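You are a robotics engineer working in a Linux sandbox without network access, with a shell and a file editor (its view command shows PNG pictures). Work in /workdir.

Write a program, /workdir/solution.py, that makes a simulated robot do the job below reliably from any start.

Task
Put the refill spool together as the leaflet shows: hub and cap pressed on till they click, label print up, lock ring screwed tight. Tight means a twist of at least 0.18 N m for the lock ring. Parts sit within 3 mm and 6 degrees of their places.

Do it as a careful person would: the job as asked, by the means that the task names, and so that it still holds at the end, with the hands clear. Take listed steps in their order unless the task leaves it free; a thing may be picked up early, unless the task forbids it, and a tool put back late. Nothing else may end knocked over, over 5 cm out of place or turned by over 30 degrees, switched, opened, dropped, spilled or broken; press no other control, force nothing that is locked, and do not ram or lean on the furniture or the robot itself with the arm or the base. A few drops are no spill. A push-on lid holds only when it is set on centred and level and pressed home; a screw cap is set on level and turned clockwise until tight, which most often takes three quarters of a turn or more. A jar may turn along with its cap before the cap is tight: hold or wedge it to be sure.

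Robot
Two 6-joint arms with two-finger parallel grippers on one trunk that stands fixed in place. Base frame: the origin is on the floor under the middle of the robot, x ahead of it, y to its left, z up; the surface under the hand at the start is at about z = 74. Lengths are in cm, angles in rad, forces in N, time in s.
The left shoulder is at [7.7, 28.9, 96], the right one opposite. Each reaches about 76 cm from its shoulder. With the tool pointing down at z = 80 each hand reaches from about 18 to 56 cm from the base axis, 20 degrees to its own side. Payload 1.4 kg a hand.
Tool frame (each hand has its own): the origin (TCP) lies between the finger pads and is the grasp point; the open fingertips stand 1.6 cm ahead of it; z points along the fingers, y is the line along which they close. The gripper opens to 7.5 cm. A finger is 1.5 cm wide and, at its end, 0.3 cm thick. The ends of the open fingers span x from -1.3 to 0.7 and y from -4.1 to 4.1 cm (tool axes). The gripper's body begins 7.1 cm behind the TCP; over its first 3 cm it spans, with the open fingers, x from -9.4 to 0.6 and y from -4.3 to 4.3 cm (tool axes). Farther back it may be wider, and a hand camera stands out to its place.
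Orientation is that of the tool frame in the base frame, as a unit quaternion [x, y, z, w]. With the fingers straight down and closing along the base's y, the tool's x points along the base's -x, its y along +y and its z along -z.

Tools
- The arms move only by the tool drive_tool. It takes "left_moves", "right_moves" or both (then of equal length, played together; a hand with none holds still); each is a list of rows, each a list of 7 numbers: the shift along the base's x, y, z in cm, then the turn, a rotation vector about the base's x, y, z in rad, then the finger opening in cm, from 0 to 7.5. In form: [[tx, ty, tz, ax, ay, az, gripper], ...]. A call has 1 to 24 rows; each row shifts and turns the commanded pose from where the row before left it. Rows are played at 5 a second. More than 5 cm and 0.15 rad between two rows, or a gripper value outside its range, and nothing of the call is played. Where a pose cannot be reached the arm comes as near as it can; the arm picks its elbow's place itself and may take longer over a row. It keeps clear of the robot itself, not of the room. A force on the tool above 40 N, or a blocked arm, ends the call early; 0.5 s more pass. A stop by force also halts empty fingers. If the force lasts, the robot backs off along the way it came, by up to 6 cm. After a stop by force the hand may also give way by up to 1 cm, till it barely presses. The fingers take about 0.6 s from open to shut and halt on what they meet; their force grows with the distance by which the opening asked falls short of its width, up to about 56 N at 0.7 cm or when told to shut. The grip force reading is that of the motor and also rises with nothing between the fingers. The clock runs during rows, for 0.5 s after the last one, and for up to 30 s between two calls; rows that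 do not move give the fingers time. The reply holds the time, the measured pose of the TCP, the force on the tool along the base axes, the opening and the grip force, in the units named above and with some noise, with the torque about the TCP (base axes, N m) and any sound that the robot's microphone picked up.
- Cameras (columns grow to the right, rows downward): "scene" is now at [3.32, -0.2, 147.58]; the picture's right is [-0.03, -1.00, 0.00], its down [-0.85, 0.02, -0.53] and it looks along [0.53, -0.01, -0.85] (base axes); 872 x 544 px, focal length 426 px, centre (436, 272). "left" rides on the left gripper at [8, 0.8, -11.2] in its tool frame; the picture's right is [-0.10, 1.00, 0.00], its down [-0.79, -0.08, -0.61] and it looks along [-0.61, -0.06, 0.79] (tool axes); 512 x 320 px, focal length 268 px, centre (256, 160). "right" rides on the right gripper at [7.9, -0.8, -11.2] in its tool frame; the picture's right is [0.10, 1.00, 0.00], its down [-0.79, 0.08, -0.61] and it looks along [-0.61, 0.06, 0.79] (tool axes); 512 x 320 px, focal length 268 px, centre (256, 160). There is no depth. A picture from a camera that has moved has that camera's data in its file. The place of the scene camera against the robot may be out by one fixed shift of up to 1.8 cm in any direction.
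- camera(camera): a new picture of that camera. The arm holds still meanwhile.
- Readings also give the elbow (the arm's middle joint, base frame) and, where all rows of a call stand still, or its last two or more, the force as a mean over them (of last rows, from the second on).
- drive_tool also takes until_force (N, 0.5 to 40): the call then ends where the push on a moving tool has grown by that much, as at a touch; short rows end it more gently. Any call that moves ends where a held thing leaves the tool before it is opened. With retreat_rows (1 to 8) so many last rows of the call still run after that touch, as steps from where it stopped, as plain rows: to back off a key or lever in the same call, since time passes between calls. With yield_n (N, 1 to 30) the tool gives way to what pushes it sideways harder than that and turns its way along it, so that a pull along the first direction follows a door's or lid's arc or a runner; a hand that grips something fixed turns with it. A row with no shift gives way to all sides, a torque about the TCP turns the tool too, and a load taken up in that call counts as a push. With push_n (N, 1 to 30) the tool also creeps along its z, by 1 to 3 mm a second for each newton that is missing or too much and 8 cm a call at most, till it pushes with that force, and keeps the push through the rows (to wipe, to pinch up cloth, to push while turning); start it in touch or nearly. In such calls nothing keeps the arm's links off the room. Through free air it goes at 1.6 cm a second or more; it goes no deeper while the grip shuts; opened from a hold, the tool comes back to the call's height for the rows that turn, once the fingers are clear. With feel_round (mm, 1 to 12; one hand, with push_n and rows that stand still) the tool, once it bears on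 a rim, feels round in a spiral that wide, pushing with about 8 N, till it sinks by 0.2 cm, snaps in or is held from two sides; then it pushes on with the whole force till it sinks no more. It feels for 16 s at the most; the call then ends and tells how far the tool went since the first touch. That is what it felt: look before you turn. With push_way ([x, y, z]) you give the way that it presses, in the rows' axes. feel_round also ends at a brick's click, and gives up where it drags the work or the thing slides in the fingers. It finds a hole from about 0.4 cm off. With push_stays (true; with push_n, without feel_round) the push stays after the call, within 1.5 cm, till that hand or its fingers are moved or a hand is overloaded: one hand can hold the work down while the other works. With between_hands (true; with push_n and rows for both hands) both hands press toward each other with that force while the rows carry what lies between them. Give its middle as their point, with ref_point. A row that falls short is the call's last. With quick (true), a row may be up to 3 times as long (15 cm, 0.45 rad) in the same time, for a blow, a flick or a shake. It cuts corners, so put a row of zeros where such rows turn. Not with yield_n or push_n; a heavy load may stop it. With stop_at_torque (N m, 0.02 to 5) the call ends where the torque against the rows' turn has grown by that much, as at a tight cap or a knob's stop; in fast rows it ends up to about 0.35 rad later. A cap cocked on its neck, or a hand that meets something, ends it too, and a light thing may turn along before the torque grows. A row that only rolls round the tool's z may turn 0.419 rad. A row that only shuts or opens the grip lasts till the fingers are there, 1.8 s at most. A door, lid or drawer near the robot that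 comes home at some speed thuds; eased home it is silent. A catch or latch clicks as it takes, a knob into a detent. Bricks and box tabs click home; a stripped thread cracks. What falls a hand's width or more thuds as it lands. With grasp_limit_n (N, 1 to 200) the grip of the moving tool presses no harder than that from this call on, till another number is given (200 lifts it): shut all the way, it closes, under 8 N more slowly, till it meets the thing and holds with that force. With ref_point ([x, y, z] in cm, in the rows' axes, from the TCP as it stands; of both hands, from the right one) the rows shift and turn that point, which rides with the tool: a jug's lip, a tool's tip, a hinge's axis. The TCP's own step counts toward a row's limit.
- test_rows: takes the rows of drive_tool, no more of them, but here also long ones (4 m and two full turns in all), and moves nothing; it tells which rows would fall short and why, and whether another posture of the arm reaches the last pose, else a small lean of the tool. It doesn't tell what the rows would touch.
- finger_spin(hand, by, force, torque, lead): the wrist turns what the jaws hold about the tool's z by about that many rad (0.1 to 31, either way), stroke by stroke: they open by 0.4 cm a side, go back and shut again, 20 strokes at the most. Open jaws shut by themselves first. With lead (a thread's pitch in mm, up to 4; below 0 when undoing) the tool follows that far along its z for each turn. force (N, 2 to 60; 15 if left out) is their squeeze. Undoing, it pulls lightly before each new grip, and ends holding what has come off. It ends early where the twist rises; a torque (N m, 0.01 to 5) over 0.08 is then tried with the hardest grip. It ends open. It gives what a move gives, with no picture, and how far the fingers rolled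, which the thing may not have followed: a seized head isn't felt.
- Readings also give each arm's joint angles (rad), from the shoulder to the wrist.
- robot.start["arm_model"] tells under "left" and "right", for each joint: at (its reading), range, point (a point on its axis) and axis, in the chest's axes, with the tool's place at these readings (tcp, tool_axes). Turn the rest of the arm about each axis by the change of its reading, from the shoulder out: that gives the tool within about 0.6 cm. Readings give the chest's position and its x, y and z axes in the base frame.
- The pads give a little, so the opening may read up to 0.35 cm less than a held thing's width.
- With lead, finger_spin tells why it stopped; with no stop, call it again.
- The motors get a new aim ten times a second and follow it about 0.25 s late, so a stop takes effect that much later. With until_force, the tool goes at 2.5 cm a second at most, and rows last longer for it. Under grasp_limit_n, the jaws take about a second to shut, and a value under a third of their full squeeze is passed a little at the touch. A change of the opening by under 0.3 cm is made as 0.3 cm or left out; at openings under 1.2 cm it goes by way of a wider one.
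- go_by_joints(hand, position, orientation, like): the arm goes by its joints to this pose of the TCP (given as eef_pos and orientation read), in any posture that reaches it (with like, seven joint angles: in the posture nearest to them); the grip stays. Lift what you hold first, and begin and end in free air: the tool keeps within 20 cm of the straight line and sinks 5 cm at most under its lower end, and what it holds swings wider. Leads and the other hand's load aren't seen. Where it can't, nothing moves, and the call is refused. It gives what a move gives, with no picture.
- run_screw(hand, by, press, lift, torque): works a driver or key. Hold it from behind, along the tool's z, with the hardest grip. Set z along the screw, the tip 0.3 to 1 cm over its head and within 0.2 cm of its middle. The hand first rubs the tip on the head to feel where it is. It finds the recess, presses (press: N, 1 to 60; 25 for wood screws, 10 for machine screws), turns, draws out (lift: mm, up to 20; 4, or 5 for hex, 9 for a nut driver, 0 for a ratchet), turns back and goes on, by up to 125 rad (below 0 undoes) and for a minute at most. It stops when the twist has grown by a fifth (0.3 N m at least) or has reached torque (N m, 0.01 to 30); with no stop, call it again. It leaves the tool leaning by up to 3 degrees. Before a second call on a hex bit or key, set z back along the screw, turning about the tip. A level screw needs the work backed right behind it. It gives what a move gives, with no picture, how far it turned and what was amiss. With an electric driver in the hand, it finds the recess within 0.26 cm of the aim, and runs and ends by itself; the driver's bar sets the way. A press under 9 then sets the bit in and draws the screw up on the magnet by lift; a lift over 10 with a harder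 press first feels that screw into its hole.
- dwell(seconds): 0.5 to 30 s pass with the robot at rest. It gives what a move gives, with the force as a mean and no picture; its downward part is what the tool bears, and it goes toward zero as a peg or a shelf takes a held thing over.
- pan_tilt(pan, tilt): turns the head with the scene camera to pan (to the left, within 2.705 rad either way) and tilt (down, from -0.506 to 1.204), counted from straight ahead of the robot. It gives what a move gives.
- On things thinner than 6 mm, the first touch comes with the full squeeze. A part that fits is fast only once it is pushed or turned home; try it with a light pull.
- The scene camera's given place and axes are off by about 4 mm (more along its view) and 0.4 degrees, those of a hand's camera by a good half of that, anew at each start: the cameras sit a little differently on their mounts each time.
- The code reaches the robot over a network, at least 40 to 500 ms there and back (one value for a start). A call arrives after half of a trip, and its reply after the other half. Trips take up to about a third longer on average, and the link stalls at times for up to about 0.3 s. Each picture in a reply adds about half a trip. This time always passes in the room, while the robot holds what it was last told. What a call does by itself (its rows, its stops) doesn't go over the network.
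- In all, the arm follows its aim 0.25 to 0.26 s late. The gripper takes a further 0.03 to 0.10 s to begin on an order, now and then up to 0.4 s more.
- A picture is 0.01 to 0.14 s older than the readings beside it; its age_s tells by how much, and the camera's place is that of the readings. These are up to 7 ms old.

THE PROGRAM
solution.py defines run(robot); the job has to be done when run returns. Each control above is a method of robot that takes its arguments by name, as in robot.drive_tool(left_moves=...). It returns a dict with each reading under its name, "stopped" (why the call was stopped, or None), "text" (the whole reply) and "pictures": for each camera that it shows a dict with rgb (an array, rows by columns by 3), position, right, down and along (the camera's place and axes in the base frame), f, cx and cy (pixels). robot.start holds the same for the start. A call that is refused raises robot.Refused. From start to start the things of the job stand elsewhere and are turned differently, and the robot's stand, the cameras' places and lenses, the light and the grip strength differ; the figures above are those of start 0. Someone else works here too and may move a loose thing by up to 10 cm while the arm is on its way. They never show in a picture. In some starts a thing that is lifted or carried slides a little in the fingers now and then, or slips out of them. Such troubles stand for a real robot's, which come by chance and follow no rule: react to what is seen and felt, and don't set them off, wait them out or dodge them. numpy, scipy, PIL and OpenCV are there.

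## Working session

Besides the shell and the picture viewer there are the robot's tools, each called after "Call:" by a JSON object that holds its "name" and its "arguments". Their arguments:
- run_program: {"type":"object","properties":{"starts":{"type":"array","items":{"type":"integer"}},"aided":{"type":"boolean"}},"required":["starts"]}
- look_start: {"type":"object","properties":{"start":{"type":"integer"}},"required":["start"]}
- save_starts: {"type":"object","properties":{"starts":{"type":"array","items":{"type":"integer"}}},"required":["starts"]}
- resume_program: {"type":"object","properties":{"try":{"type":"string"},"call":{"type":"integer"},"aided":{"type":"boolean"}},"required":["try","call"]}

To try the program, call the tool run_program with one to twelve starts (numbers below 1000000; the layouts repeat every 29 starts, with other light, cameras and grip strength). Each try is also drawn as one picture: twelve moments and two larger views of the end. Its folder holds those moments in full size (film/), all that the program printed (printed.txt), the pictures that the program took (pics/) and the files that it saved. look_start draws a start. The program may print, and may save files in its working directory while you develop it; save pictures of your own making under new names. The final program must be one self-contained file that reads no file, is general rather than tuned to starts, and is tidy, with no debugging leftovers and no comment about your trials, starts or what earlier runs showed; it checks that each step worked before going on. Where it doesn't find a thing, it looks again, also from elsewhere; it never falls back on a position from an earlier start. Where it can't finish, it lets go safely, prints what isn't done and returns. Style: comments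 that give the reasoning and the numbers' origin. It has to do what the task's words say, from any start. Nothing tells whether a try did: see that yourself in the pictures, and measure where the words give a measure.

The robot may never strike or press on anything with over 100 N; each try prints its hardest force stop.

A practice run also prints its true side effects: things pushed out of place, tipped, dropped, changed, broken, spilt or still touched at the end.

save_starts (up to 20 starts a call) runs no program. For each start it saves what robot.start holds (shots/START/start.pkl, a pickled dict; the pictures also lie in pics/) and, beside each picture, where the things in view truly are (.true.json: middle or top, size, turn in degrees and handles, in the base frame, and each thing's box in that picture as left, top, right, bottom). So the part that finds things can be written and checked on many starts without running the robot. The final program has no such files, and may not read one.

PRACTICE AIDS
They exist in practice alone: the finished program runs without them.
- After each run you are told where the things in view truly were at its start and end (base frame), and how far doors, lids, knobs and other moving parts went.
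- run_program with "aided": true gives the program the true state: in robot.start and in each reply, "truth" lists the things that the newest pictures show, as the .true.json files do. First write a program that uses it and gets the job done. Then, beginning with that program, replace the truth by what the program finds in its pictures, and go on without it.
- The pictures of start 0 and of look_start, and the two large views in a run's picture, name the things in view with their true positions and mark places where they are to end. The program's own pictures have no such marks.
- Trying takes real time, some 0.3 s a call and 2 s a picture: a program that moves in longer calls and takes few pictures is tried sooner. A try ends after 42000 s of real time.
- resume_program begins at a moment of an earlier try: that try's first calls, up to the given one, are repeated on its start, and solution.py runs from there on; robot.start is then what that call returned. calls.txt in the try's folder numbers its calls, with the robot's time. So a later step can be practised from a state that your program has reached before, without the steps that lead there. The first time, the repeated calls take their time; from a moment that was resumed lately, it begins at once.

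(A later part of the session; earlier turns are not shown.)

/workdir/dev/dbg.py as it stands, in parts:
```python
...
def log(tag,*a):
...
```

```bash
cd /workdir; for f in build dbg e2 e4 e6 sum calls show sub lib; do echo "=== $f"; cat dev/$f.py; done; nproc
```

```text
=== build
"""python3 dev/build.py [main file]: joins src/[0-8]*.py and an optional experiment into solution.py"""
import glob,sys
t=''.join(open(f).read() for f in sorted(glob.glob('/workdir/src/[0-8]*.py')))
for f in sys.argv[1:]: t+='\n\n'+open(f).read()
open('/workdir/solution.py','w').write(t)
=== dbg
import pickle
np.set_printoptions(suppress=True,linewidth=200,precision=2)
TN={'lower flange':LOWER,'refill hub':HUB,'filament refill':REFILL,'upper flange':UPPER,'label ring':LABEL,'lock ring':RING,'desiccant cartridge':CARTRIDGE,'hub cap':CAP}
def tpose(t): return Pose([*t['centre'][:2],t['foot_top_z'][0]],turn(UP*np.radians(t['yaw']+30)))
class Spy:
    def __init__(s,robot):
        s.r=robot; s.start=robot.start; s.Refused=robot.Refused; s.log=[]; s.truth={}; s.see(robot.start); s.n=0; s.npic=0
    def see(s,r):
        for t in r.get('truth') or []:
            if t['name'] in TN: s.truth[TN[t['name']]]=t
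    def __getattr__(s,name):
        def f(**k):
            r=getattr(s.r,name)(**k); s.see(r); G['out']+=[f"{s.n+1} HEARD {r['heard']}\n"] if r.get('heard') else []; s.n+=1; s.npic+=name=='camera'; s.log.append((name,k,{a:b for a,b in r.items() if a!='pictures'})); return r
        return f
    def tt(s,*parts):
        return ' | '.join(f"{p.name[:6]} {s.truth[p]['centre']} tilt {s.truth[p]['tilt']} yaw {s.truth[p]['yaw']}" for p in parts)
def extra(r):
    keys=('time_s','left','right','chest','head')
    return ' / '.join(l for l in r['text'].split('\n') if not l.startswith(keys))
def state(a,tag=''):
    print(f"{tag:10s} p{a.tool.p} lean{np.degrees(-a.tool.axis[:2])} F{a.force} T{np.array(a.reply[a.side+'_ft_torque'])} op {a.opening} gf {a.reply[a.side+'_grip_force']} t {a.reply['time_s']} {extra(a.reply)[:300]}")
G={'fits':[],'out':[]}
_view=Arm.view
def _v(self,*a):
    v=G['view']=_view(self,*a); G['tool']=self.tool; G['opening']=self.opening; return v
Arm.view=_v
def dump():
    open('debug.txt','w').write(''.join(G['out']))
    pickle.dump(G['job'].robot.log,open('log.pkl','wb')); pickle.dump(G['fits'],open('fits.pkl','wb'))
def log(tag,*a):
    job=G['job']; spy=job.robot; out=[]
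    for x in a:
        if isinstance(x,Part):
            t=spy.truth.get(x); out.append(x.name[:6]+(f" true {tpose(t).p} t{t['tilt']}" if t else ''))
        elif isinstance(x,Sighting) and x.pose is None: out.append('none')
        elif isinstance(x,Sighting): out.append(f"s{x.score:.2f} {x.pose.p} lean{np.degrees(x.pose.axis[:2])}")
        elif isinstance(x,(float,list,np.ndarray)): out.append(str(np.round(np.array(x,float),2)))
        else: out.append(str(x))
    arm=job.arm; r=arm.reply
    S=[x for x in a if isinstance(x,Sighting)]
    if S and tag!='survey' and S[0].pose is not None and 'view' in G:
        v=G['view']; P=[x for x in a if isinstance(x,Part)][0]
        G['fits'].append(dict(n=spy.n,tag=tag,part=P.name,pose=(S[0].pose.p,S[0].pose.R),score=S[0].score,pic=spy.npic,cam=(v.pose.p,v.pose.R),f=v.f,tool=(G['tool'].p,G['tool'].R),opening=G['opening'],solids=[(q.name,w.p,w.R) for q,w in v.solids]+[(q.name,S[0].pose.raised(h).p,S[0].pose.R) for q,h in v.riders],truth={q.name:t for q,t in spy.truth.items()}))
    if tag=='aim':
        P=a[0]; g=HUB if HUB in job.fitted else LOWER; b=(arm.tool@job.in_hand).p-job.seat(P); t=tpose(spy.truth[P]).p-tpose(spy.truth[g]).p-UP*(SEATS[P]-SEATS[g]) if P in spy.truth else b*np.nan
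        out=[P.name[:6],f'believed {b} true {t} err {np.linalg.norm((b-t)[:2]):.2f} lean {np.degrees((arm.tool@job.in_hand).axis[:2])} t{spy.truth[P]["tilt"] if P in spy.truth else ""}']
    if tag in('shut','press','state'): out.append(f"p{arm.tool.p} F{arm.force} Tz {r[arm.side+'_ft_torque'][2]} op {arm.opening} gf {r[arm.side+'_grip_force']} {extra(r)[:200]}")
    G['out'].append(' '.join([f"{spy.n:3d} {arm.side[0]} {tag}",*out])+'\n')
def begin(robot):
    job=G['job']=Job(Spy(robot)); return job
def snapshot(job):
    P=lambda p:(p.p,p.R)
    arms=[{k:(P(v) if isinstance(v,Pose) else v) for k,v in a.__dict__.items() if k not in('robot','chain','ear')} for a in job.arms]
    s=dict(arms=arms,arm=job.arms.index(job.arm),where={p.name:P(w) for p,w in job.where.items()},fitted=[p.name for p in job.fitted],held=job.held and job.held.name,in_hand=P(job.in_hand),rims=job.rims,unsnapped=job.ear.owed,table=(job.table.rgb.astype(np.uint8),job.table.f,job.table.centre+.5,P(job.table.pose)),start=dict(job.robot.start))
    pickle.dump(s,open(f'snap{job.robot.n}.pkl','wb')); G['out'].append(f'SNAP {job.robot.n}\n')
def restore(robot,s):
    s=pickle.load(open(s,'rb')); spy=Spy(robot); spy.start=s['start']; job=G['job']=Job(spy); N={p.name:p for p in PARTS}
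    for a,d in zip(job.arms,s['arms']):
        a.__dict__.update(d); a.read=Pose(*a.read)
    job.arm=job.arms[s['arm']]; job.where={N[n]:Pose(*w) for n,w in s['where'].items()}; job.fitted=[N[n] for n in s['fitted']]
    job.held=N.get(s['held']); job.in_hand=Pose(*s['in_hand']); job.rims=s['rims']; job.ear.owed=s.get('unsnapped',False)
    if 'table' in s: rgb,f,c,p=s['table']; job.table=View(dict(rgb=rgb,f=f,cx=c[0],cy=c[1]),Pose(*p))
    return job
=== e2
_run=run; _Job=Job
class Job(_Job):
    def __init__(self,robot):
        super().__init__(robot); G['job']=self
    def persist(self,step,*parts):
        log('STEP',*parts); super().persist(step,*parts); snapshot(self)
def run(robot):
    try: _run(Spy(robot))
    finally: dump()
=== e4
# drop test: each listed part is let go once, somewhere on its way to the spool
DROP=set(DROP_PARTS)
_bring=Job.bring_over
def bring(self,part,spin=None):
    if part in DROP:
        DROP.discard(part); arm=self.arm
        rng=np.random.default_rng(int(abs(self.robot.start['left_eef_pos'][0]*100))+PARTS.index(part))
        R=self.choose_set_down(self.seat(part),5,self.fitted,spin).R
        top=max(SEATS[p]+p.height for p in self.fitted)-SEATS[part]
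        goal=self.over_spool(R,top+3); h=self.safe_height(goal); share=rng.uniform(*SHARE)
        g=between(arm.tool,goal,share); g=Pose(np.r_[g.p[:2],h],g.R)
        if part.radius<3 and part is not RING and TOPPLE:
            g=Pose(g.p+UP*1.5,turn(heading(rng.uniform(0,7))*.75)@g.R)
            for _ in range(20):
                if arm.joints_for(g,0) is not None: break
                g=Pose(g.p,turn(heading(rng.uniform(0,7))*.75)@tool_axes(arm.bearing(g.p)))
        arm.travel(arm.in_reach(g),h,2.5)
        arm.set_grip(arm.opening+1.5); arm.set_grip(0)
        log('DROP',part,share)
        raise Setback('test drop')
    return _bring(self,part,spin)
Job.bring_over=bring
=== e6
# resume harness: needs SNAP (path), SIDE (0/1 arm at work), RETRY (begin as after a setback)
def run(robot):
    job=restore(robot,SNAP)
    try:
        for a in job.arms: a.note(robot.start)
        job.arm=job.arms[SIDE]; first=RETRY
        for part in PARTS:
            if part in job.fitted and not (part is RING and globals().get('REDO_RING')): continue
            job.ear.owed+=part in (HUB,CAP)
            if first:
                job.free_hand(); job.strayed.add(part); job.survey([part]); first=False
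            job.persist(job.fit,part)
            if part is globals().get('LAST'): break
        print('done')
    except Setback as e: print('GAVE UP',e)
    finally: job.withdraw(); dump()
=== sum
import sys,glob,re
for run in sys.argv[1:]:
  for d in sorted(glob.glob(f'/workdir/runs/{run}*'),key=lambda s:int(s.split('start')[1])):
    try: L=open(d+'/debug.txt').read().split('\n')
    except: print(d,'no debug'); continue
    o=[]
    for l in L:
        w=l.split()
        if len(w)<3: continue
        if w[2]=='grasp':
            t=abs(float(l.split('[')[1].split()[1])); o.append(f'g{t:.2f}'.replace('0.','.') if t>.01 else 'g')
        elif w[2]=='STEP' and len(w)>3: o.append('|'+w[3][:3].upper())
        elif w[2]=='aim': o.append('a'+re.search(r'err (\S+)',l).group(1).replace('0.','.'))
        elif w[2]=='SETBACK': o.append(f'<<{w[0]} '+' '.join(w[3:])[:70]+'>>')
        elif w[1]=='HEARD': o.append('*'+' '.join(w[2:])+f'@{w[0]}')
    print(d.split('/')[-1],' '.join(o),'n',[l.split()[0] for l in L if l[:3].strip().isdigit()][-1])
=== calls
"""python3 dev/calls.py RUN a b : calls a..b of a run"""
import pickle,numpy as np,sys,glob
np.set_printoptions(suppress=True,linewidth=200,precision=2)
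L=pickle.load(open(glob.glob(f'/workdir/runs/{sys.argv[1]}*/log.pkl')[0],'rb'))
for i in range(int(sys.argv[2]),min(int(sys.argv[3]),len(L))+1):
    n,k,r=L[i-1]
    if n!='drive_tool': print(i,n); continue
    s='left' if 'left_moves' in k else 'right'; m=np.array(k[s+'_moves']); t=m[:,:6].sum(0)
    print(i,s[0],len(m),t[:3],np.degrees(t[3:]).round(1),m[-1,6],*[f'{a}={b}' for a,b in k.items() if 'moves' not in a and a!='push_way'],'->',r[s+'_eef_pos'],r[s+'_wrist_force'],r[s+'_opening'],(r['stopped'] or '')[:60],r.get('heard') or '')
=== show
"""python3 dev/show.py RUN cols scale n1 n2 ... : the pictures at these call numbers with their fits -> /tmp/z.png"""
exec(open('/workdir/dev/lib.py').read())
F=load_fits(sys.argv[1]); tile([whole([f for f in F if f['n']==int(n)],float(sys.argv[3])) for n in sys.argv[4:]],int(sys.argv[2]))
=== sub
def sub(f,a,b):
    f='/workdir/src/'+[x for x in __import__('os').listdir('/workdir/src') if x.startswith(str(f))][0]
    t=open(f).read(); assert t.count(a)==1,(f,a,t.count(a)); open(f,'w').write(t.replace(a,b))
=== lib
import glob,pickle,json,sys,time,os
exec(compile(''.join(open(_f).read() for _f in sorted(glob.glob('/workdir/src/[0-8]*.py'))),'src','exec'))
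from PIL import Image
np.set_printoptions(suppress=True,linewidth=160)
TN={'lower flange':LOWER,'refill hub':HUB,'filament refill':REFILL,'upper flange':UPPER,'label ring':LABEL,'lock ring':RING,'desiccant cartridge':CARTRIDGE,'hub cap':CAP}
def tpose(t): return Pose([*t['centre'][:2],t['foot_top_z'][0]],turn(UP*np.radians(t['yaw']+30)))
def hand_view(st,pic,c,mount=None):
    tool=Pose(st[c+'_eef_pos'],Rotation.from_quat(st[c+'_orientation']).as_matrix())
    v=View(pic,camera_pose(pic))
    if mount is None:
        p,_=v.fit(lambda p:finger_outline(v,p,st[c+'_opening']),tool,[.25]*3+[.004]*3,(12,8,5,3,2,2))
        mount=tool.inv(p.p)
    v.pose=v.pose.moved(-tool.R@mount)
    mask_gripper(v,tool,st[c+'_opening'])
    return v,tool,mount
def draw(view,part,pose,size=320,pad=12,text=''):
    X,_=view.outline(part,pose); uv=view.project(X if len(X) else pose.p[None])
    c=(uv.min(0)+uv.max(0))/2; r=(uv.max(0)-uv.min(0)).max()/2+pad; k=size/(2*r)
    M=np.array([[k,0,size/2-k*c[0]],[0,k,size/2-k*c[1]]])
    im=cv2.warpAffine((255*(view.rgb/255)**.8*(.75+.25*view.free[...,None])).astype(np.uint8),M,(size,size),flags=cv2.INTER_CUBIC)
    for q in uv: cv2.circle(im,tuple(np.round((M@[*q,1])*4).astype(int)),3,(0,255,0),-1,cv2.LINE_AA,2)
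    cv2.putText(im,text,(2,12),0,.45,(255,0,255))
    return im
def tile(ims,cols,out='/tmp/z.png'):
    ims=list(ims); ims+=[ims[0]*0]*(-len(ims)%cols)
    Image.fromarray(np.vstack([np.hstack(ims[i:i+cols]) for i in range(0,len(ims),cols)])).save(out)
def load_pic(run,n,cam=None):
    f=glob.glob(f'/workdir/runs/{run}*/pics/{n:03d}_{cam or "*"}.png')[0]; j=json.load(open(f[:-4]+'.json'))
    return f,j
BYNAME={p.name:p for p in PARTS}
def load_fits(run):
    out=[]
    for d in sorted(glob.glob(f'/workdir/runs/{run}*')):
        if not os.path.exists(d+'/fits.pkl'): continue
        pics=[f for f in sorted(glob.glob(d+'/pics/*.png'),key=lambda s:int(os.path.basename(s).split('_')[0])) if not os.path.basename(f).startswith('000')]
        for f in pickle.load(open(d+'/fits.pkl','rb')): f['file']=pics[f['pic']-1]; f['run']=os.path.basename(d); out.append(f)
    return out
def fit_view(f):
    v=View(dict(rgb=np.array(Image.open(f['file']).convert('RGB')),f=f['f'],cx=256,cy=160),Pose(*f['cam']))
    mask_gripper(v,Pose(*f['tool']),f['opening']); v.solids=[(BYNAME[n],Pose(p,R)) for n,p,R in f['solids']]
    return v,BYNAME[f['part']],Pose(*f['pose'])
def whole(fs,scale=1):
    v=fit_view(fs[0])[0]; im=cv2.resize((255*(v.rgb/255)**.8).astype(np.uint8),None,fx=scale,fy=scale,interpolation=cv2.INTER_CUBIC); txt=str(fs[0]['n'])
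    for f,c in zip(fs,[(0,255,0),(255,0,255),(0,255,255),(255,255,0)]*3):
        v,part,pose=fit_view(f); txt+=f" {f['tag']}:{part.name[:3]} {f['score']:.2f}"
        for q in v.project(v.outline(part,pose)[0]): cv2.circle(im,tuple(np.round(((q+.5)*scale-.5)*4).astype(int)),3,c,-1,cv2.LINE_AA,2)
    cv2.putText(im,txt,(2,12),0,.45,(255,0,0)); return im
2
```

```bash
cd /workdir; python3 dev/sum.py 038 | cut -c1-1500
```

```text
038_start29 |LOW g |HUB g <<103 test drop>> g a.14 *snap@149 |REF g <<181 test drop>> <<188 the lower flange is not in sight>> <<191 the lower flange is not in sight>> <<194 the lower flange is not in sight>> <<197 the lower flange is not in sight>> <<200 the lower flange is not in sight>> <<203 the lower flange is not in sight>> <<206 the lower flange is not in sight>> n 206
038_start31 |LOW g |HUB g <<92 test drop>> g a.04 *snap@134 |REF g <<174 test drop>> g a.15 |UPP g.42 <<265 test drop>> g a.08 |LAB g <<343 test drop>> g <<364 the fingers were stopped above the label ring>> g a.09 |LOC g <<444 test drop>> g.35 a.06 |DES g.28 *thud@727 <<728 test drop>> g.70 a.56 a.75 a1.01 a.60 a.28 <<847 the desiccant cartridge does not slide on>> g a.05 |CAP g.35 <<952 test drop>> g a.18 *snap@1015 n 1015
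038_start32 |LOW g |HUB g <<92 test drop>> g a.07 *snap@146 |REF g <<179 test drop>> g.56 a.40 |UPP g <<271 test drop>> g.49 g a.26 |LAB g <<386 test drop>> g.28 a.19 |LOC g <<476 test drop>> g a.14 |DES g <<723 test drop>> g.35 a1.14 a3.01 a2.77 a4.96 a4.86 <<917 the desiccant cartridge does not slide on>> g a.19 |CAP g.42 <<1027 test drop>> g.35 a.17 *snap@1100 n 1100
038_start34 |LOW g.35 |HUB g <<98 test drop>> g.28 a.13 *snap@146 |REF g <<180 test drop>> g a.28 |UPP g <<264 test drop>> g.14 <<294 the fingers missed the upper flange>> <<324 the upper flange cannot be taken where it lies>> g.14 g a.19 |LAB g <<442 test drop>> g a.12 |LOC g <<514 test drop>> <<553 the lock ring cannot be taken where it lies>> g.35 a.22 *pop@649 *snap@653 *pop@666 *snap@669 |DES g <<871 test drop>> g.70 g a.04 |CAP g.28 <<1000 test drop>> g.63 g a.14 *snap@1099 n 1099
038_start35 |LOW g |HUB g <<96 test drop>> g.21 a.06 *snap@150 |REF g <<189 test drop>> g a.18 |UPP g <<282 test drop>> g.07 a.04 |LAB g <<357 test drop>> g a.14 |LOC g <<428 test drop>> g a.24 |DES g *thud@687 <<688 test drop>> <<705 the desiccant cartridge is not in sight>> <<716 the desiccant cartridge is not in sight>> g.21 g.42 g.49 g.70 <<873 there is no good hold on the desiccant cartridge>> g a.08 |CAP g <<964 test drop>> g a.16 *snap@1026 n 1026
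038_start36 |LOW g |HUB g <<86 test drop>> g.70 g.70 g a.12 *snap@203 |REF g <<234 test drop>> g a.18 |UPP g <<312 test drop>> g.28 g a.10 |LAB g <<421 test drop>> g.28 <<451 the fingers missed the label ring>> g.21 a.00 |LOC g <<535 test drop>> g.28 a.32 *pop@608 *snap@610 |DES g *thud@784 <<785 test drop>> g.70 g a.05 |CAP g <<912 test drop>> g.70 g a.25 *snap@1022 n 1022
038_start39 |LOW g |HUB g <<100 test drop>> g a.04 *snap@142 |REF g <<179 test drop>> g a.16 |UPP g <<261 test drop>> g a.16 |LAB g <<340 test drop>> g a.10 |LOC g <<411 test drop>> g.14 <<435 the fingers were stopped above the lock ring>> g.14 <<460 the fingers were stopped above the lock ring>> g.21 a.17 <<520 the lock ring has not come to sit on its place>> g a.08 <<569 the lock ring has not come to sit on its place>> g a.06 <<622 the lock ring has not come to sit on its place>> g a.31 a.27 a.15 a.18 a.27 <<747 the lock ring does not slide on>> g a.11 <<1083 the lock ring does not get tight>> n 1083
038_start42 |LOW g.28 |HUB g <<84 test drop>> g a.03 *snap@137 |REF g <<183 test drop>> g a.03 |UPP g <<276 test drop>> g a.07 |LAB g <<351 test drop>> g a.21 |LOC g <<433 test drop>> g a.15 <<755 the lock ring does not get tight>> <<1029 the lock ring does not get tight>> *pop@1090 *snap@1093 <<1310 the lock ring does not get tight>> <<1582 the lock ring does not get tight>> <<1860 the lock ring does not get tight>> <<2129 the lock ring does not get tight>> *pop@2324 *snap@2327 <<2396 the lock ring does not get tight>> n 2396
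038_start43 |LOW g |HUB g <<79 the left arm was stopped: stopped in row 4 (left hand): the held thing>> g <<111 test drop>> g a.07 *snap@162 |REF g <<195 test drop>> g.42 a.30 |UPP g <<275 test drop>> g g a.04 |LAB g <<403 test drop>> g a.07 |LOC g <<475 test drop>> g.28 a.17 |DES g <<751 test drop>> g.70 a.56 a.96 a1.03 a.45 a.55 <<872 the desiccant cartridge does not slide on>> <<888 the upper flange is not in sight>> <<891 the upper flange is not in sight>> <<894 the upper flange is not in sight>> <<897 the upper flange is not in sight>> <<900 the upper flange is not in sight>> <<903 the upper flange is not in sight>> n 903
038_start48 |LOW g.28 |HUB g <<87 test drop>> g.70 g a.20 *snap@176 |REF g <<206 the left arm was stopped: stopped in row 3 (left hand): the held thing>> g a.18 |UPP g <<295 test drop>> g g.14 a.22 |LAB g <<412 test drop>> g a.12 |LOC g <<493 test drop>> g.28 a.08 |DES g <<785 test drop>> g.21 g.70 g a.08 |CAP g.21 <<956 test drop>> g a.22 *snap@1029 n 1029
038_start50 |LOW g |HUB g <<89 test drop>> g a.23 *snap@138 |REF g <<174 test drop>> g a.12 |UPP g <<271 test drop>> g.07 <<322 the fingers missed the upper flange>> g.07 <<372 the fingers missed the upper flange>> g.35 <<415 the fingers missed the upper flange>> g.28 <<455 the fingers missed the upper flange>> g.28 <<492 the fingers missed the upper flange>> g.28 <<538 the fingers missed the upper flange>> g.28 <<585 the fingers missed the upper flange>> n 585
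038_start53 |LOW g |HUB g <<91 test drop>> g <<121 the left arm was stopped: stopped in row 1 (left hand): the held thing>> <<145 the hub cannot be taken where it lies>> <<162 the place is out of reach>> <<192 the hub cannot be taken where it lies>> <<201 the place is out of reach>> <<227 the hub cannot be taken where it lies>> <<248 the place is out of reach>> n 248
```

```bash
cd /workdir; for s in 31; do awk '/STEP desicc/{f=1} /STEP cap/{f=0} f' runs/038_start$s/debug.txt | cut -c1-190 | head -90; done
```

```text
691 r STEP desicc true [55.4 37.1 74.4] t0
697 l spot desicc true [55.4 37.1 74.4] t0 s0.95 [56.55 38.25 74.45] lean[0.48 0.32]
700 l spot desicc true [60.3 34.8 74.4] t0 s0.96 [61.61 36.2  74.59] lean[ 0.32 -0.34]
705 l spot desicc true [60.3 34.8 74.4] t0 s0.96 [61.71 35.91 74.71] lean[ 0.23 -0.32]
710 l spot desicc true [60.3 34.8 74.4] t0 s0.96 [61.73 35.92 74.73] lean[ 0.2  -0.39]
715 l grasp [ 0.1   0.28 -1.  ]
719 l state [-0.08  0.03  0.06] p[61.2  35.9  79.98] F[-5.4 -0.8  0.4] Tz 0.05 op 5.11 gf 0.1 
721 l shut p[61.25 35.87 79.83] F[-3.5  0.3  0.1] Tz 0.05 op 2.84 gf 19.8 
723 l load desicc true [60.3 34.7 76.8] t2 s0.61 [62.2  36.02 76.93] lean[-2.97 -1.41] [-0.31  0.06  0.43]
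727 HEARD thud
728 l DROP desicc true [39.7 33.1 73.7] t90 0.65
728 l SETBACK test drop
734 l spot upper  true [32.6  1.7 78.2] t0 s0.84 [33.88  2.48 77.97] lean[ 0.19 -0.16]
734 l survey desicc true [39.7 33.1 73.7] t90 s0.81 [41.2  31.77 75.55] lean[-4.11 56.54]
737 l spot desicc true [39.7 33.1 73.7] t90 s0.79 [41.17 31.74 74.75] lean[-5.59 56.81]
740 l spot desicc true [39.7 33.1 73.7] t90 s0.90 [41.15 32.02 75.43] lean[-6.75 56.84]
742 l grasp [-1.48  0.7  -1.  ]
747 l state [-0.18 -0.06  0.01] p[40.48 36.01 76.28] F[-0.8 -1.1  0.3] Tz 0.0 op 5.0 gf 0.1 
749 l shut p[40.67 36.06 76.19] F[-1.2 -0.2  1.2] Tz -0.04 op 2.81 gf 18.8 
751 l load desicc true [39.4 33.1 75.9] t90 s0.86 [40.87 31.47 75.96] lean[-5.89 53.35] [ 0.78 -0.01  1.57]
755 l load desicc true [32.9  1.  83.7] t160 s0.96 [33.27  1.22 83.85] lean[10.08 17.88] [-1.02 -0.04 -1.41]
755 l spot upper  true [32.6  1.7 78.2] t0 s0.95 [33.36  2.66 78.03] lean[ 0.21 -0.26]
755 l neck hub true [32.6  1.8 74.4] t0 s0.00 [33.36  2.66 74.23] lean[0. 0.]
761 l load desicc true [33.   1.9 82.5] t170 s0.92 [33.3   2.45 82.35] lean[4.99 8.61] [ 0.07 -0.02 -0.09]
761 l spot upper  true [32.6  1.7 78.2] t0 s0.96 [33.13  2.62 77.99] lean[0.12 0.04]
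761 l neck hub true [32.6  1.8 74.4] t0 s0.98 [33.16  2.74 74.19] lean[0.   0.01]
766 l load desicc true [32.6  2.1 80.8] t177 s0.88 [33.04  2.49 80.88] lean[0.74 7.74] [ 0.02  0.1  -0.65]
766 l spot upper  true [32.6  1.7 78.2] t0 s0.94 [33.14  2.65 78.  ] lean[ 0.2  -0.13]
766 l neck hub true [32.6  1.8 74.4] t0 s0.92 [33.23  2.67 74.2 ] lean[-0.  0.]
768 l aim desicc believed [-0.06  0.01  6.15] true [0.2 0.5 6. ] err 0.56 lean [-0.75  6.08] t177
772 l state 3.24 p[32.89  2.57 83.66] F[-2.   2.1  4.5] Tz 0.03 op 2.81 gf 19.1 
780 l load desicc true [32.6  2.3 80.8] t176 s0.89 [33.09  2.61 81.14] lean[-0.11  8.81] [ 0.02  0.04 -0.38]
780 l spot upper  true [32.6  1.7 78.2] t0 s0.94 [33.27  2.78 77.98] lean[ 0.11 -0.12]
780 l neck hub true [32.6  1.8 74.4] t0 s0.93 [33.28  2.84 74.18] lean[0. 0.]
786 l aim desicc believed [0.   0.07 6.08] true [0.2 0.8 5.7] err 0.75 lean [-1.09  7.49] t176
790 l state 3.6 p[33.02  3.09 83.84] F[-0.6  0.4  5.1] Tz 0.01 op 2.81 gf 18.6 
799 l load desicc true [32.8  2.6 80.4] t176 s0.80 [33.05  2.78 80.85] lean[1.57 9.7 ] [-0.03 -0.04 -0.43]
799 l spot upper  true [32.6  1.7 78.2] t0 s0.95 [33.23  2.8  77.95] lean[0.16 0.03]
799 l neck hub true [32.6  1.8 74.4] t0 s0.95 [33.22  2.85 74.15] lean[-0.  0.]
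809 l aim desicc believed [0.24 0.1  6.34] true [0.7 1.  5.6] err 1.01 lean [-0.99  7.63] t173
811 l state 3.85 p[33.21  3.13 83.81] F[-1.   1.4  5.1] Tz 0.04 op 2.81 gf 18.9 
819 l load desicc true [33.   2.8 80.3] t174 s0.94 [34.44  4.72 80.06] lean[-13.12 -11.23] [ 0.67 -0.03  2.12]
819 l spot upper  true [32.6  1.7 78.2] t0 s0.96 [33.1   2.68 77.93] lean[0.2  0.06]
819 l neck hub true [32.6  1.8 74.4] t0 s0.49 [33.09  2.74 74.14] lean[-0.01 -0.02]
822 l aim desicc believed [-0.13  0.16  6.26] true [-0.5 -0.3  6.3] err 0.60 lean [-0.06 -0.3 ] t168
828 l state 2.65 p[32.79  2.2  83.75] F[-0.3  1.9  4.4] Tz 0.0 op 2.81 gf 18.0 
835 l load desicc true [32.3  1.5 81.1] t166 s0.92 [33.28  2.67 80.79] lean[-1.1   2.27] [-0.   -0.01  0.  ]
835 l spot upper  true [32.6  1.7 78.2] t0 s0.97 [33.27  2.61 78.02] lean[ 0.13 -0.27]
835 l neck hub true [32.6  1.8 74.4] t0 s0.23 [33.3   2.72 74.22] lean[0.   0.01]
838 l aim desicc believed [-0.05 -0.17  6.21] true [-0.2 -0.4  6.4] err 0.28 lean [-1.27  2.43] t166
844 l state 2.53 p[32.84  2.   83.74] F[-2.3  2.9  5.6] Tz 0.02 op 2.81 gf 18.8 
847 l SETBACK the desiccant cartridge does not slide on
851 l load desicc true [46.9 16.5 77. ] t167 s0.95 [47.63 17.1  77.02] lean[ 3.37 12.04] [-0.53 -0.02 -0.95]
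868 l spot desicc true [47.3 16.7 73.9] t168 s0.95 [48.09 17.22 73.78] lean[-0.   -0.02]
875 l spot upper  true [32.6  1.7 78.2] t0 s0.84 [33.95  2.49 77.86] lean[ 0.11 -0.22]
875 l survey desicc true [47.3 16.7 73.9] t168 s0.84 [48.4  16.97 74.04] lean[-0.24 -0.04]
878 l spot desicc true [47.3 16.7 73.9] t168 s0.89 [48.38 17.12 73.75] lean[-0.02  0.09]
881 l spot desicc true [47.3 16.7 73.9] t168 s0.91 [48.38 16.8  73.88] lean[ 0.03 -0.15]
883 l grasp [-0.58  0.   -1.  ]
886 l state [-0.09 -0.05  0.08] p[48.29 16.75 79.06] F[-4.1  1.5  0.8] Tz -0.02 op 5.11 gf 0.1 
888 l shut p[48.59 16.6  79.06] F[-0.2  0.9  0.5] Tz -0.04 op 2.77 gf 18.5 
890 l load desicc true [47.2 16.1 76.1] t180 s0.89 [48.42 16.77 76.21] lean[-1.56  1.15] [-0.02  0.02 -0.11]
894 l load desicc true [33.   1.8 82.8] t179 s0.82 [34.    2.52 82.91] lean[ 0.5  -2.18] [0.14 0.03 0.03]
894 l spot upper  true [32.6  1.7 78.2] t0 s0.92 [33.57  2.29 78.31] lean[0.02 0.19]
894 l neck hub true [32.6  1.8 74.4] t0 s0.82 [33.57  2.37 74.5 ] lean[0.01 0.03]
896 l load desicc true [32.5  2.  81.7] t180 s0.83 [33.43  2.55 81.86] lean[ 0.88 -0.59] [ 0.08  0.   -0.04]
896 l spot upper  true [32.6  1.7 78.2] t0 s0.94 [33.55  2.2  78.33] lean[0.11 0.26]
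896 l neck hub true [32.6  1.8 74.4] t0 s0.77 [33.48  2.25 74.53] lean[-0.01  0.01]
900 l load desicc true [32.7  1.7 81.1] t180 s0.85 [33.49  2.24 81.2 ] lean[ 0.64 -0.83] [ 0.04  0.01 -0.05]
900 l spot upper  true [32.6  1.7 78.2] t0 s0.94 [33.43  2.14 78.24] lean[0.14 0.15]
900 l neck hub true [32.6  1.8 74.4] t0 s0.69 [33.37  2.21 74.44] lean[-0.01  0.03]
901 l aim desicc believed [-0.    0.05  6.32] true [0.  0.  6.3] err 0.05 lean [ 0.89 -0.94] t180
910 l state -0.0 p[33.74  1.74 81.89] F[-1.1  0.6 -0.2] Tz 0.04 op 2.77 gf 18.4 
915 l spot upper  true [32.6  1.7 78.2] t0 s0.89 [33.64  2.27 78.32] lean[0.03 0.1 ]
915 l neck hub true [32.6  1.8 74.4] t0 s0.96 [33.61  2.38 74.51] lean[0.   0.01]
915 l cover 1.0
926 l state 0.1 p[33.77  2.15 81.02] F[-2.5  1.6  0. ] Tz 0.04 op 0.0 gf 13.9 
SNAP 927
```

```bash
cd /workdir; awk '/STEP desicc/{f=1} /STEP cap/{f=0} f' runs/038_start32/debug.txt | grep -v -E 'spot upper|neck' | cut -c1-170 | sed -n 8,42p; echo; awk '/STEP desicc/{f=1} /STEP cap/{f=0} f' runs/038_start43/debug.txt | grep -v -E 'neck' | cut -c1-170 | sed -n 8,48p
```

```text
723 l DROP desicc true [34.6  9.5 78.6] t0 0.85
723 l SETBACK test drop
730 l survey desicc true [34.6  9.5 78.6] t0 s0.77 [37.76 10.73 74.15] lean[-0.14  0.3 ]
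733 l spot desicc true [34.6  9.5 78.6] t0 s0.87 [35.71 10.04 78.44] lean[0.4  0.65]
737 l spot desicc true [34.6  9.5 78.6] t0 s0.92 [35.55 10.25 78.32] lean[ 0.62 -0.48]
739 l grasp [ 0.92 -0.35 -1.  ]
742 l state [ 0.18 -0.07  0.07] p[36.07 10.62 83.58] F[-0.1  0.7  0.3] Tz 0.05 op 4.96 gf 0.0 
744 l shut p[36.17 10.71 83.47] F[0.4 0.1 0.9] Tz 0.02 op 2.81 gf 15.4 
746 l load desicc true [34.9  9.4 81. ] t0 s0.94 [35.79 10.08 81.04] lean[ 0.82 -0.18] [ 0.02 -0.07 -0.18]
749 l load desicc true [32.   4.2 82.2] t0 s0.82 [31.46  4.92 82.6 ] lean[16.7  -0.72] [1.23 0.06 0.16]
751 l load desicc true [31.7  4.3 81.1] t17 s0.80 [30.81  4.83 81.99] lean[26.91  0.27] [ 1.16 -0.03 -0.32]
756 l load desicc true [31.7  4.2 80.2] t44 s0.59 [31.7   4.65 80.78] lean[ 0.13 -2.65] [ 0.52 -0.02 -0.15]
760 l aim desicc believed [-0.04  0.01  6.2 ] true [ 1.1 -0.1  5.9] err 1.14 lean [ 0.02 -0.02] t44
763 l state 3.07 p[32.07  4.81 85.07] F[-3.9  2.5  7.6] Tz 0.09 op 2.81 gf 15.8 
769 l load desicc true [32.6  4.1 80.5] t44 s0.52 [30.59  4.64 82.05] lean[10.56 -4.68] [ 1.45  0.05 -1.66]
774 l aim desicc believed [-0.   -0.04  6.11] true [3.  0.2 5.4] err 3.01 lean [ 0.4  -0.61] t54
781 l state 2.01 p[34.37  4.33 83.32] F[1.  2.  5.3] Tz -0.01 op 2.81 gf 15.4 
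791 l load desicc true [34.3  4.3 80.2] t54 s0.43 [31.18  5.25 83.72] lean[28.2   0.09] [-0.36  0.57 -2.99]
795 l aim desicc believed [0.13 0.04 6.17] true [2.9 0.2 5.5] err 2.77 lean [ 1.27 -1.02] t53
803 l state 1.99 p[33.95  4.3  83.3 ] F[0.  1.5 6.8] Tz -0.01 op 2.81 gf 15.8 
811 l load desicc true [33.7  4.5 80.2] t55 s0.48 [30.08  4.96 84.04] lean[27.17 -1.54] [-0.11  0.14 -3.49]
826 l aim desicc believed [-0.86  0.08  8.6 ] true [ 4.1 -0.1  6.3] err 4.96 lean [14.08 -0.85] t69
846 l state 6.24 p[32.83  5.19 85.23] F[ 0.1 -1.   0.2] Tz 0.0 op 2.79 gf 16.3 
882 l load desicc true [34.   4.7 80.8] t69 s0.22 [29.61  5.28 82.57] lean[14.66 -1.53] [ 0.92  0.19 -0.09]
897 l aim desicc believed [-0.86  0.04  8.57] true [ 4.  -0.2  6.5] err 4.86 lean [13.48 -0.35] t69
917 l state 6.2 p[32.76  5.13 85.28] F[-0.1  0.6  0.7] Tz 0.0 op 2.79 gf 16.2 
917 l SETBACK the desiccant cartridge does not slide on
922 l load desicc true [49.6 19.6 74. ] t1 s0.28 [50.84 20.63 82.96] lean[-39.23 -32.2 ] [ 0.16 -0.05 -2.24]
927 l spot desicc true [49.3 19.7 74. ] t0 s0.98 [50.46 20.5  74.07] lean[ 0.02 -0.  ]
934 l survey desicc true [49.3 19.7 74. ] t0 s0.83 [50.13 20.16 73.92] lean[-0.33 -0.02]
937 l spot desicc true [49.3 19.7 74. ] t0 s0.91 [50.31 20.36 73.95] lean[-0.2  -0.23]
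940 l spot desicc true [49.3 19.7 74. ] t0 s0.89 [50.24 20.24 73.91] lean[-0.31  0.31]
942 l grasp [-0.49  0.   -1.  ]
945 l state [ 0.02 -0.02  0.09] p[50.26 20.22 79.1 ] F[-2.9  1.   0.6] Tz -0.01 op 5.0 gf 0.0 
947 l shut p[50.48 20.14 79.12] F[-4.1  1.   0.5] Tz -0.02 op 2.77 gf 16.4 

751 l DROP desicc true [51.4 33.6 73.8] t90 0.2
751 l SETBACK test drop
758 l spot upper  true [36.7  4.5 78.2] t0 s0.82 [36.49  5.62 77.6 ] lean[ 0.16 -0.1 ]
758 l survey desicc true [51.4 33.6 73.8] t90 s0.84 [51.3  32.86 75.03] lean[-26.09  30.11]
761 l spot desicc true [51.4 33.6 73.8] t90 s0.92 [50.87 37.31 75.98] lean[ -0.63 -57.29]
766 l spot desicc true [51.4 33.6 73.8] t90 s0.94 [51.37 37.3  76.12] lean[ -0.55 -57.22]
769 l spot desicc true [51.4 33.6 73.8] t90 s0.94 [51.31 37.42 75.98] lean[ -0.84 -57.27]
772 l grasp [ 1.63  0.7  -1.  ]
777 l state [-0.   -0.09 -0.11] p[51.25 33.25 76.48] F[-3.5  0.6  1.7] Tz -0.02 op 5.0 gf 0.0 
779 l shut p[51.47 33.38 76.4 ] F[ 0.5 -0.8  1.3] Tz -0.04 op 2.83 gf 16.4 
781 l load desicc true [51.5 33.7 75.9] t90 s0.92 [51.33 37.76 76.24] lean[ -0.03 -53.34] [ 1.04 -0.1   1.58]
785 l load desicc true [37.6  5.2 81.8] t158 s0.72 [36.33  5.67 81.67] lean[ 1.01 -0.38] [ 0.02 -0.01 -0.06]
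785 l spot upper  true [36.7  4.5 78.2] t0 s0.93 [35.98  5.36 78.24] lean[ 0.33 -0.03]
787 l load desicc true [37.1  5.  81.8] t158 s0.80 [35.64  5.24 83.54] lean[10.32  1.86] [ 1.16  0.12 -1.42]
787 l spot upper  true [36.7  4.5 78.2] t0 s0.92 [36.02  5.34 78.31] lean[ 0.41 -0.02]
798 l load desicc true [37.4  4.8 79.5] t151 s0.74 [36.18  5.25 81.19] lean[ 2.66 -3.65] [-0.14 -0.15 -0.1 ]
798 l spot upper  true [36.7  4.5 78.2] t0 s0.93 [36.05  5.35 78.23] lean[ 0.24 -0.02]
808 l aim desicc believed [-0.15 -0.13  6.37] true [0.3 0.2 4.9] err 0.56 lean [ 4.99 -1.91] t155
808 l state 3.97 p[36.45  5.54 83.78] F[-4.1 -0.3  5.2] Tz 0.03 op 2.83 gf 16.3 
817 l load desicc true [37.1  4.9 79.3] t152 s0.84 [35.81  5.2  81.64] lean[3.45 3.01] [ 0.45  0.08 -0.44]
817 l spot upper  true [36.8  4.5 78.2] t0 s0.92 [36.34  5.52 78.22] lean[ 0.4  -0.06]
824 l aim desicc believed [-0.05 -0.11  7.15] true [0.6 0.6 5. ] err 0.96 lean [0.54 0.53] t148
824 l state 4.75 p[36.66  5.82 84.04] F[-0.2 -1.3  6.1] Tz 0.0 op 2.83 gf 16.1 
830 l load desicc true [37.4  5.  79.4] t148 s0.79 [35.69  5.12 81.43] lean[23.15 16.1 ] [0.68 0.17 0.31]
830 l spot upper  true [36.9  4.5 78.2] t0 s0.93 [36.6   5.59 78.07] lean[ 0.12 -0.13]
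837 l aim desicc believed [0.28 0.01 6.46] true [-0.7 -0.3  5. ] err 1.03 lean [-0.25 -0.4 ] t118
841 l state 3.17 p[36.81  5.27 82.69] F[-2.7  1.5  4.3] Tz 0.01 op 2.83 gf 16.3 
850 l load desicc true [37.9  5.4 79.2] t119 s0.79 [37.35  5.88 81.39] lean[-24.05 -20.6 ] [-0.84 -0.22 -0.62]
850 l spot upper  true [38.9  5.7 78.2] t0 s0.87 [38.59  6.43 78.36] lean[-0.05  0.22]
857 l aim desicc believed [-0.23 -0.02  6.95] true [0.2 0.1 4.8] err 0.45 lean [0.72 0.64] t153
857 l state 4.55 p[38.66  6.83 83.7 ] F[-2.9 -0.8  6.9] Tz -0.03 op 2.83 gf 15.7 
863 l load desicc true [39.4  6.  79.2] t153 s0.89 [38.68  6.43 81.65] lean[-3.74  2.86] [ 0.07 -0.11 -0.11]
863 l spot upper  true [39.3  5.9 78.2] t0 s0.90 [39.02  7.05 78.02] lean[ 0.08 -0.02]
869 l aim desicc believed [ 0.08 -0.35  7.48] true [0.4 0.1 5. ] err 0.55 lean [-0.17  0.18] t154
869 l state 5.08 p[39.47  7.09 83.76] F[-3.5 -1.8  7.3] Tz -0.03 op 2.83 gf 15.8 
872 l SETBACK the desiccant cartridge does not slide on
876 l load desicc true [34.6 22.  78.3] t130 s0.73 [32.64 23.35 78.96] lean[28.31 -6.63] [-0.1  -0.02  0.98]
882 l spot desicc true [34.6 22.  78.4] t129 s0.52 [32.76 23.35 79.13] lean[ 0.04 -0.  ]
888 l spot upper  true [35.8 21.9 78.2] t0 s0.13 [35.7  19.34 77.27] lean[ 0.07 -0.16]
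888 l SETBACK the upper flange is not in sight
891 l spot upper  true [35.8 21.9 78.2] t0 s0.14 [35.77 19.61 76.96] lean[ 0.24 -0.03]
```

```bash
cd /workdir; awk '/STEP lock/{f=1} f' runs/038_start39/debug.txt | grep -v -E 'neck|spot upper' | cut -c1-170 | sed -n 6,62p; python3 - <<'E'
import pickle
L=pickle.load(open('/workdir/runs/038_start39/log.pkl','rb'))
last=None
for i,(n,k,r) in enumerate(L,1):
    for t in r.get('truth') or []:
        if t['name']=='label ring' and i>400:
            s=(t['centre'],t['tilt'])
            if s!=last: print(i,s)
            last=s
E
```

```text
404 r shut p[ 40.11 -22.93  75.84] F[-0.8  0.8  1.7] Tz -0.05 op 5.34 gf 48.7 
406 r load lock r true [ 41.9 -22.2  76.7] t0 s0.95 [ 39.91 -22.98  76.  ] lean[0.49 0.05] [-0.02  0.01 -0.05]
411 r DROP lock r true [ 39.2 -10.5  73.8] t162 0.7
411 r SETBACK test drop
418 r survey lock r true [ 39.2 -10.5  73.8] t162 s0.89 [ 37.17 -10.47  74.02] lean[-0.2   0.09]
421 r spot lock r true [ 39.2 -10.5  73.8] t162 s0.92 [ 37.28 -11.17  74.04] lean[-7.06 15.29]
425 r spot lock r true [ 39.2 -10.5  73.8] t162 s0.94 [ 37.13 -10.84  74.17] lean[-8.16 15.97]
429 r spot lock r true [ 39.2 -10.5  73.8] t162 s0.93 [ 36.94 -10.82  74.09] lean[-7.47 15.59]
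431 r grasp [ 1.04 -0.14 -1.  ]
435 r SETBACK the fingers were stopped above the lock ring
444 r survey lock r true [ 39.2 -10.5  73.8] t162 s0.89 [ 37.17 -10.46  74.03] lean[-0.2   0.09]
447 r spot lock r true [ 39.2 -10.5  73.8] t162 s0.93 [ 37.29 -11.15  73.97] lean[-7.53 15.  ]
451 r spot lock r true [ 39.2 -10.5  73.8] t162 s0.94 [ 37.16 -10.89  74.16] lean[-7.87 15.86]
454 r spot lock r true [ 39.2 -10.5  73.8] t162 s0.93 [ 36.96 -10.79  74.1 ] lean[-7.7  15.67]
457 r grasp [ 1.04 -0.14 -1.  ]
460 r SETBACK the fingers were stopped above the lock ring
469 r survey lock r true [ 39.2 -10.5  73.8] t162 s0.90 [ 37.15 -10.45  74.06] lean[-0.24  0.12]
472 r spot lock r true [ 39.2 -10.5  73.8] t162 s0.93 [ 37.3  -11.16  73.99] lean[-7.38 15.03]
476 r spot lock r true [ 39.2 -10.5  73.8] t162 s0.94 [ 37.26 -11.09  74.13] lean[-8.06 15.19]
479 r spot lock r true [ 39.2 -10.5  73.8] t162 s0.94 [ 37.33 -11.24  74.19] lean[-8.   15.01]
482 r grasp [-0.21  0.21 -1.  ]
486 r state [0.03 0.02 0.08] p[ 37.01 -10.59  76.56] F[-2.  -1.2  1.1] Tz 0.01 op 6.76 gf 0.1 
488 r shut p[ 37.16 -10.53  76.55] F[-0.6  0.5  2.1] Tz -0.01 op 5.33 gf 46.9 
490 r load lock r true [ 39.4 -10.4  76.1] t162 s0.92 [ 37.47 -11.14  76.55] lean[-8.15 15.15] [0.08 0.02 0.05]
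494 r load lock r true [36.9  2.3 82.3] t179 s0.86 [34.5   2.31 81.71] lean[ 0.3  -0.02] [0.04 0.   0.01]
498 r load lock r true [36.4  2.4 81.3] t179 s0.86 [34.02  2.5  80.88] lean[0.67 0.62] [ 0.04 -0.   -0.04]
504 r load lock r true [36.6  2.7 81. ] t179 s0.82 [34.22  2.73 80.48] lean[0.5  0.27] [ 0.01 -0.   -0.  ]
507 r aim lock r believed [-0.01  0.06  1.54] true [-0.1  0.2  1.6] err 0.17 lean [0.74 0.71] t179
512 r state 0.43 p[34.46  2.85 82.  ] F[-2.6 -3.1  5. ] Tz -0.01 op 5.37 gf 10.6 
513 r state p[34.44  2.88 81.99] F[-1.3 -1.4  6.8] Tz 0.02 op 5.37 gf 11.3 
520 r inspect lock r true [36.3  1.  79.3] t166 s0.36 [34.31  2.47 79.12] lean[-0.6   2.53] [-0.12 -0.03 -0.22]
520 r SETBACK the lock ring has not come to sit on its place
527 r survey lock r true [36.3  1.  79.3] t166 s0.88 [34.98  0.94 77.62] lean[-0.14 -0.15]
530 l inspect lock r true [36.3  1.  79.3] t166 s0.22 [34.08  1.65 79.62] lean[-0.27 -2.05] [ 0.08 -0.05  0.08]
534 l spot lock r true [36.3  1.  79.3] t166 s0.89 [33.47 -0.06 79.5 ] lean[ -0.25 -13.49]
537 l spot lock r true [36.3  1.  79.3] t166 s0.87 [33.2  -0.05 79.97] lean[ -1.37 -15.76]
541 l grasp [-1.26  0.   -1.  ]
544 l state [ 0.03 -0.08  0.01] p[33.05 -0.43 82.47] F[0.3 0.1 0.1] Tz 0.01 op 6.79 gf 0.1 
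546 l shut p[33.05 -0.37 82.28] F[-1.   1.8 -0.9] Tz 0.01 op 5.33 gf 49.7 
548 l load lock r true [36.5  0.8 81.5] t166 s0.85 [33.33 -0.27 82.2 ] lean[ -1.14 -15.26] [-0.03 -0.03  0.12]
551 l load lock r true [37.4  3.6 81.9] t179 s0.78 [34.71  2.61 82.  ] lean[-0.4   1.31] [0.   0.01 0.06]
553 l load lock r true [37.   2.5 81.6] t179 s0.82 [34.11  1.36 81.74] lean[-0.39  1.24] [ 0.06 -0.   -0.05]
558 l load lock r true [36.6  2.5 80.7] t180 s0.82 [33.66  1.42 80.82] lean[ 0.54 -0.21] [ 0.05  0.   -0.05]
558 l aim lock r believed [-0.08  0.01  1.86] true [0.  0.  1.9] err 0.08 lean [ 0.47 -0.17] t180
562 l state 0.44 p[33.68  1.6  82.51] F[-3.8  2.5  4.4] Tz 0.01 op 5.38 gf 11.0 
563 l state p[33.67  1.59 82.49] F[-3.   2.2  6.2] Tz 0.04 op 5.38 gf 10.9 
569 l inspect lock r true [36.6  1.6 79.4] t166 s0.37 [33.98  1.23 78.84] lean[-2.1   3.69] [ 0.25 -0.3  -0.64]
569 l SETBACK the lock ring has not come to sit on its place
577 l survey lock r true [36.6  1.6 79.4] t166 s0.83 [35.37  1.44 77.7 ] lean[ 0.02 -0.18]
580 l inspect lock r true [36.6  1.6 79.4] t166 s0.36 [33.9   1.88 79.88] lean[-6.5 -0.4] [-0.01  0.15  0.4 ]
584 l spot lock r true [36.6  1.6 79.4] t166 s0.89 [33.59  0.62 80.07] lean[ -1.06 -13.85]
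588 l spot lock r true [36.6  1.6 79.4] t166 s0.89 [33.36  0.7  80.19] lean[ -0.66 -14.37]
590 l grasp [-1.99  0.   -1.  ]
593 l state [-0.14  0.04 -0.16] p[33.34  0.45 82.52] F[-0.7  1.2 -0.2] Tz -0.02 op 6.78 gf 0.0 
595 l shut p[33.52  0.23 82.57] F[-0.2  0.2  0. ] Tz -0.01 op 5.33 gf 48.1 
598 l load lock r true [36.9  1.3 82.1] t166 s0.83 [33.54  0.38 82.83] lean[ -1.28 -14.48] [-0.04  0.    0.19]
601 l load lock r true [37.3  3.5 81.8] t179 s0.77 [34.54  2.63 82.11] lean[-0.54  0.63] [ 0.1   0.01 -0.06]
401 ([36.8, 2.1, 78.7], 0)
410 ([36.8, 2.2, 78.7], 0)
433 ([36.8, 2.1, 79.0], 5)
434 ([36.8, 2.2, 79.5], 10)
437 ([36.8, 2.2, 79.6], 10)
438 ([36.8, 2.2, 79.5], 10)
439 ([36.6, 0.2, 79.7], 17)
440 ([36.6, 0.2, 79.8], 15)
458 ([36.6, 0.2, 79.7], 16)
460 ([36.6, 0.2, 79.7], 15)
463 ([36.4, 0.5, 79.7], 15)
464 ([36.4, 0.5, 79.8], 15)
505 ([36.5, 0.3, 79.9], 9)
507 ([36.5, 0.3, 80.0], 5)
508 ([36.5, 0.3, 80.1], 0)
509 ([36.5, 0.3, 80.1], 1)
511 ([36.5, 0.3, 80.1], 0)
516 ([36.5, 0.3, 79.7], 15)
517 ([36.5, 0.3, 79.7], 14)
545 ([36.5, 0.2, 79.7], 14)
557 ([36.5, 0.2, 79.8], 14)
559 ([36.4, 0.2, 80.0], 4)
560 ([36.4, 0.1, 80.1], 1)
562 ([36.5, 0.1, 80.1], 0)
565 ([36.5, 0.1, 79.7], 15)
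566 ([36.5, 0.1, 79.7], 14)
607 ([36.5, 0.1, 79.8], 14)
608 ([36.5, 0.1, 79.8], 12)
610 ([36.5, 0.1, 79.8], 11)
611 ([36.4, 0.0, 79.8], 10)
612 ([36.4, 0.0, 80.1], 0)
615 ([36.5, 0.0, 80.1], 0)
618 ([36.5, 0.0, 79.7], 14)
650 ([36.4, -0.1, 79.7], 14)
667 ([36.3, -0.3, 79.9], 8)
669 ([36.3, -0.3, 79.9], 7)
670 ([36.3, -0.3, 80.1], 1)
671 ([36.4, -0.3, 80.1], 1)
672 ([36.4, -0.3, 80.1], 0)
676 ([36.4, -0.3, 79.7], 14)
680 ([36.4, -0.3, 79.7], 13)
681 ([36.4, -0.3, 79.7], 14)
682 ([36.4, -0.3, 79.8], 12)
683 ([36.4, -0.3, 79.9], 6)
684 ([36.4, -0.4, 80.1], 1)
686 ([36.4, -0.4, 80.1], 0)
687 ([36.4, -0.5, 80.1], 1)
688 ([36.4, -0.6, 79.7], 13)
689 ([36.4, -0.6, 79.7], 14)
696 ([36.4, -0.6, 79.8], 8)
697 ([36.4, -0.6, 79.8], 10)
698 ([36.2, -1.0, 79.9], 5)
699 ([36.2, -1.0, 79.9], 6)
700 ([36.2, -1.0, 79.9], 7)
701 ([36.2, -1.0, 79.8], 10)
702 ([36.2, -1.3, 80.1], 0)
710 ([36.2, -1.2, 79.6], 15)
711 ([36.1, -1.3, 79.6], 15)
717 ([36.1, -1.4, 79.8], 9)
718 ([36.1, -1.4, 79.8], 10)
719 ([36.1, -1.4, 79.9], 6)
721 ([36.1, -1.4, 80.1], 2)
723 ([36.1, -1.4, 80.1], 1)
728 ([36.1, -1.4, 80.0], 2)
729 ([36.1, -1.4, 79.5], 15)
736 ([36.0, -2.1, 79.9], 4)
737 ([36.0, -2.0, 79.4], 16)
738 ([36.0, -2.1, 79.3], 16)
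739 ([36.0, -2.2, 79.6], 10)
740 ([36.0, -2.2, 80.0], 3)
741 ([36.0, -2.2, 80.0], 2)
746 ([35.9, -2.2, 79.3], 16)
803 ([35.9, -2.4, 79.8], 5)
804 ([35.9, -2.4, 80.1], 1)
805 ([35.9, -2.4, 80.1], 0)
809 ([35.9, -2.4, 80.1], 1)
810 ([34.7, -7.8, 76.6], 32)
811 ([34.6, -8.8, 74.1], 0)
```

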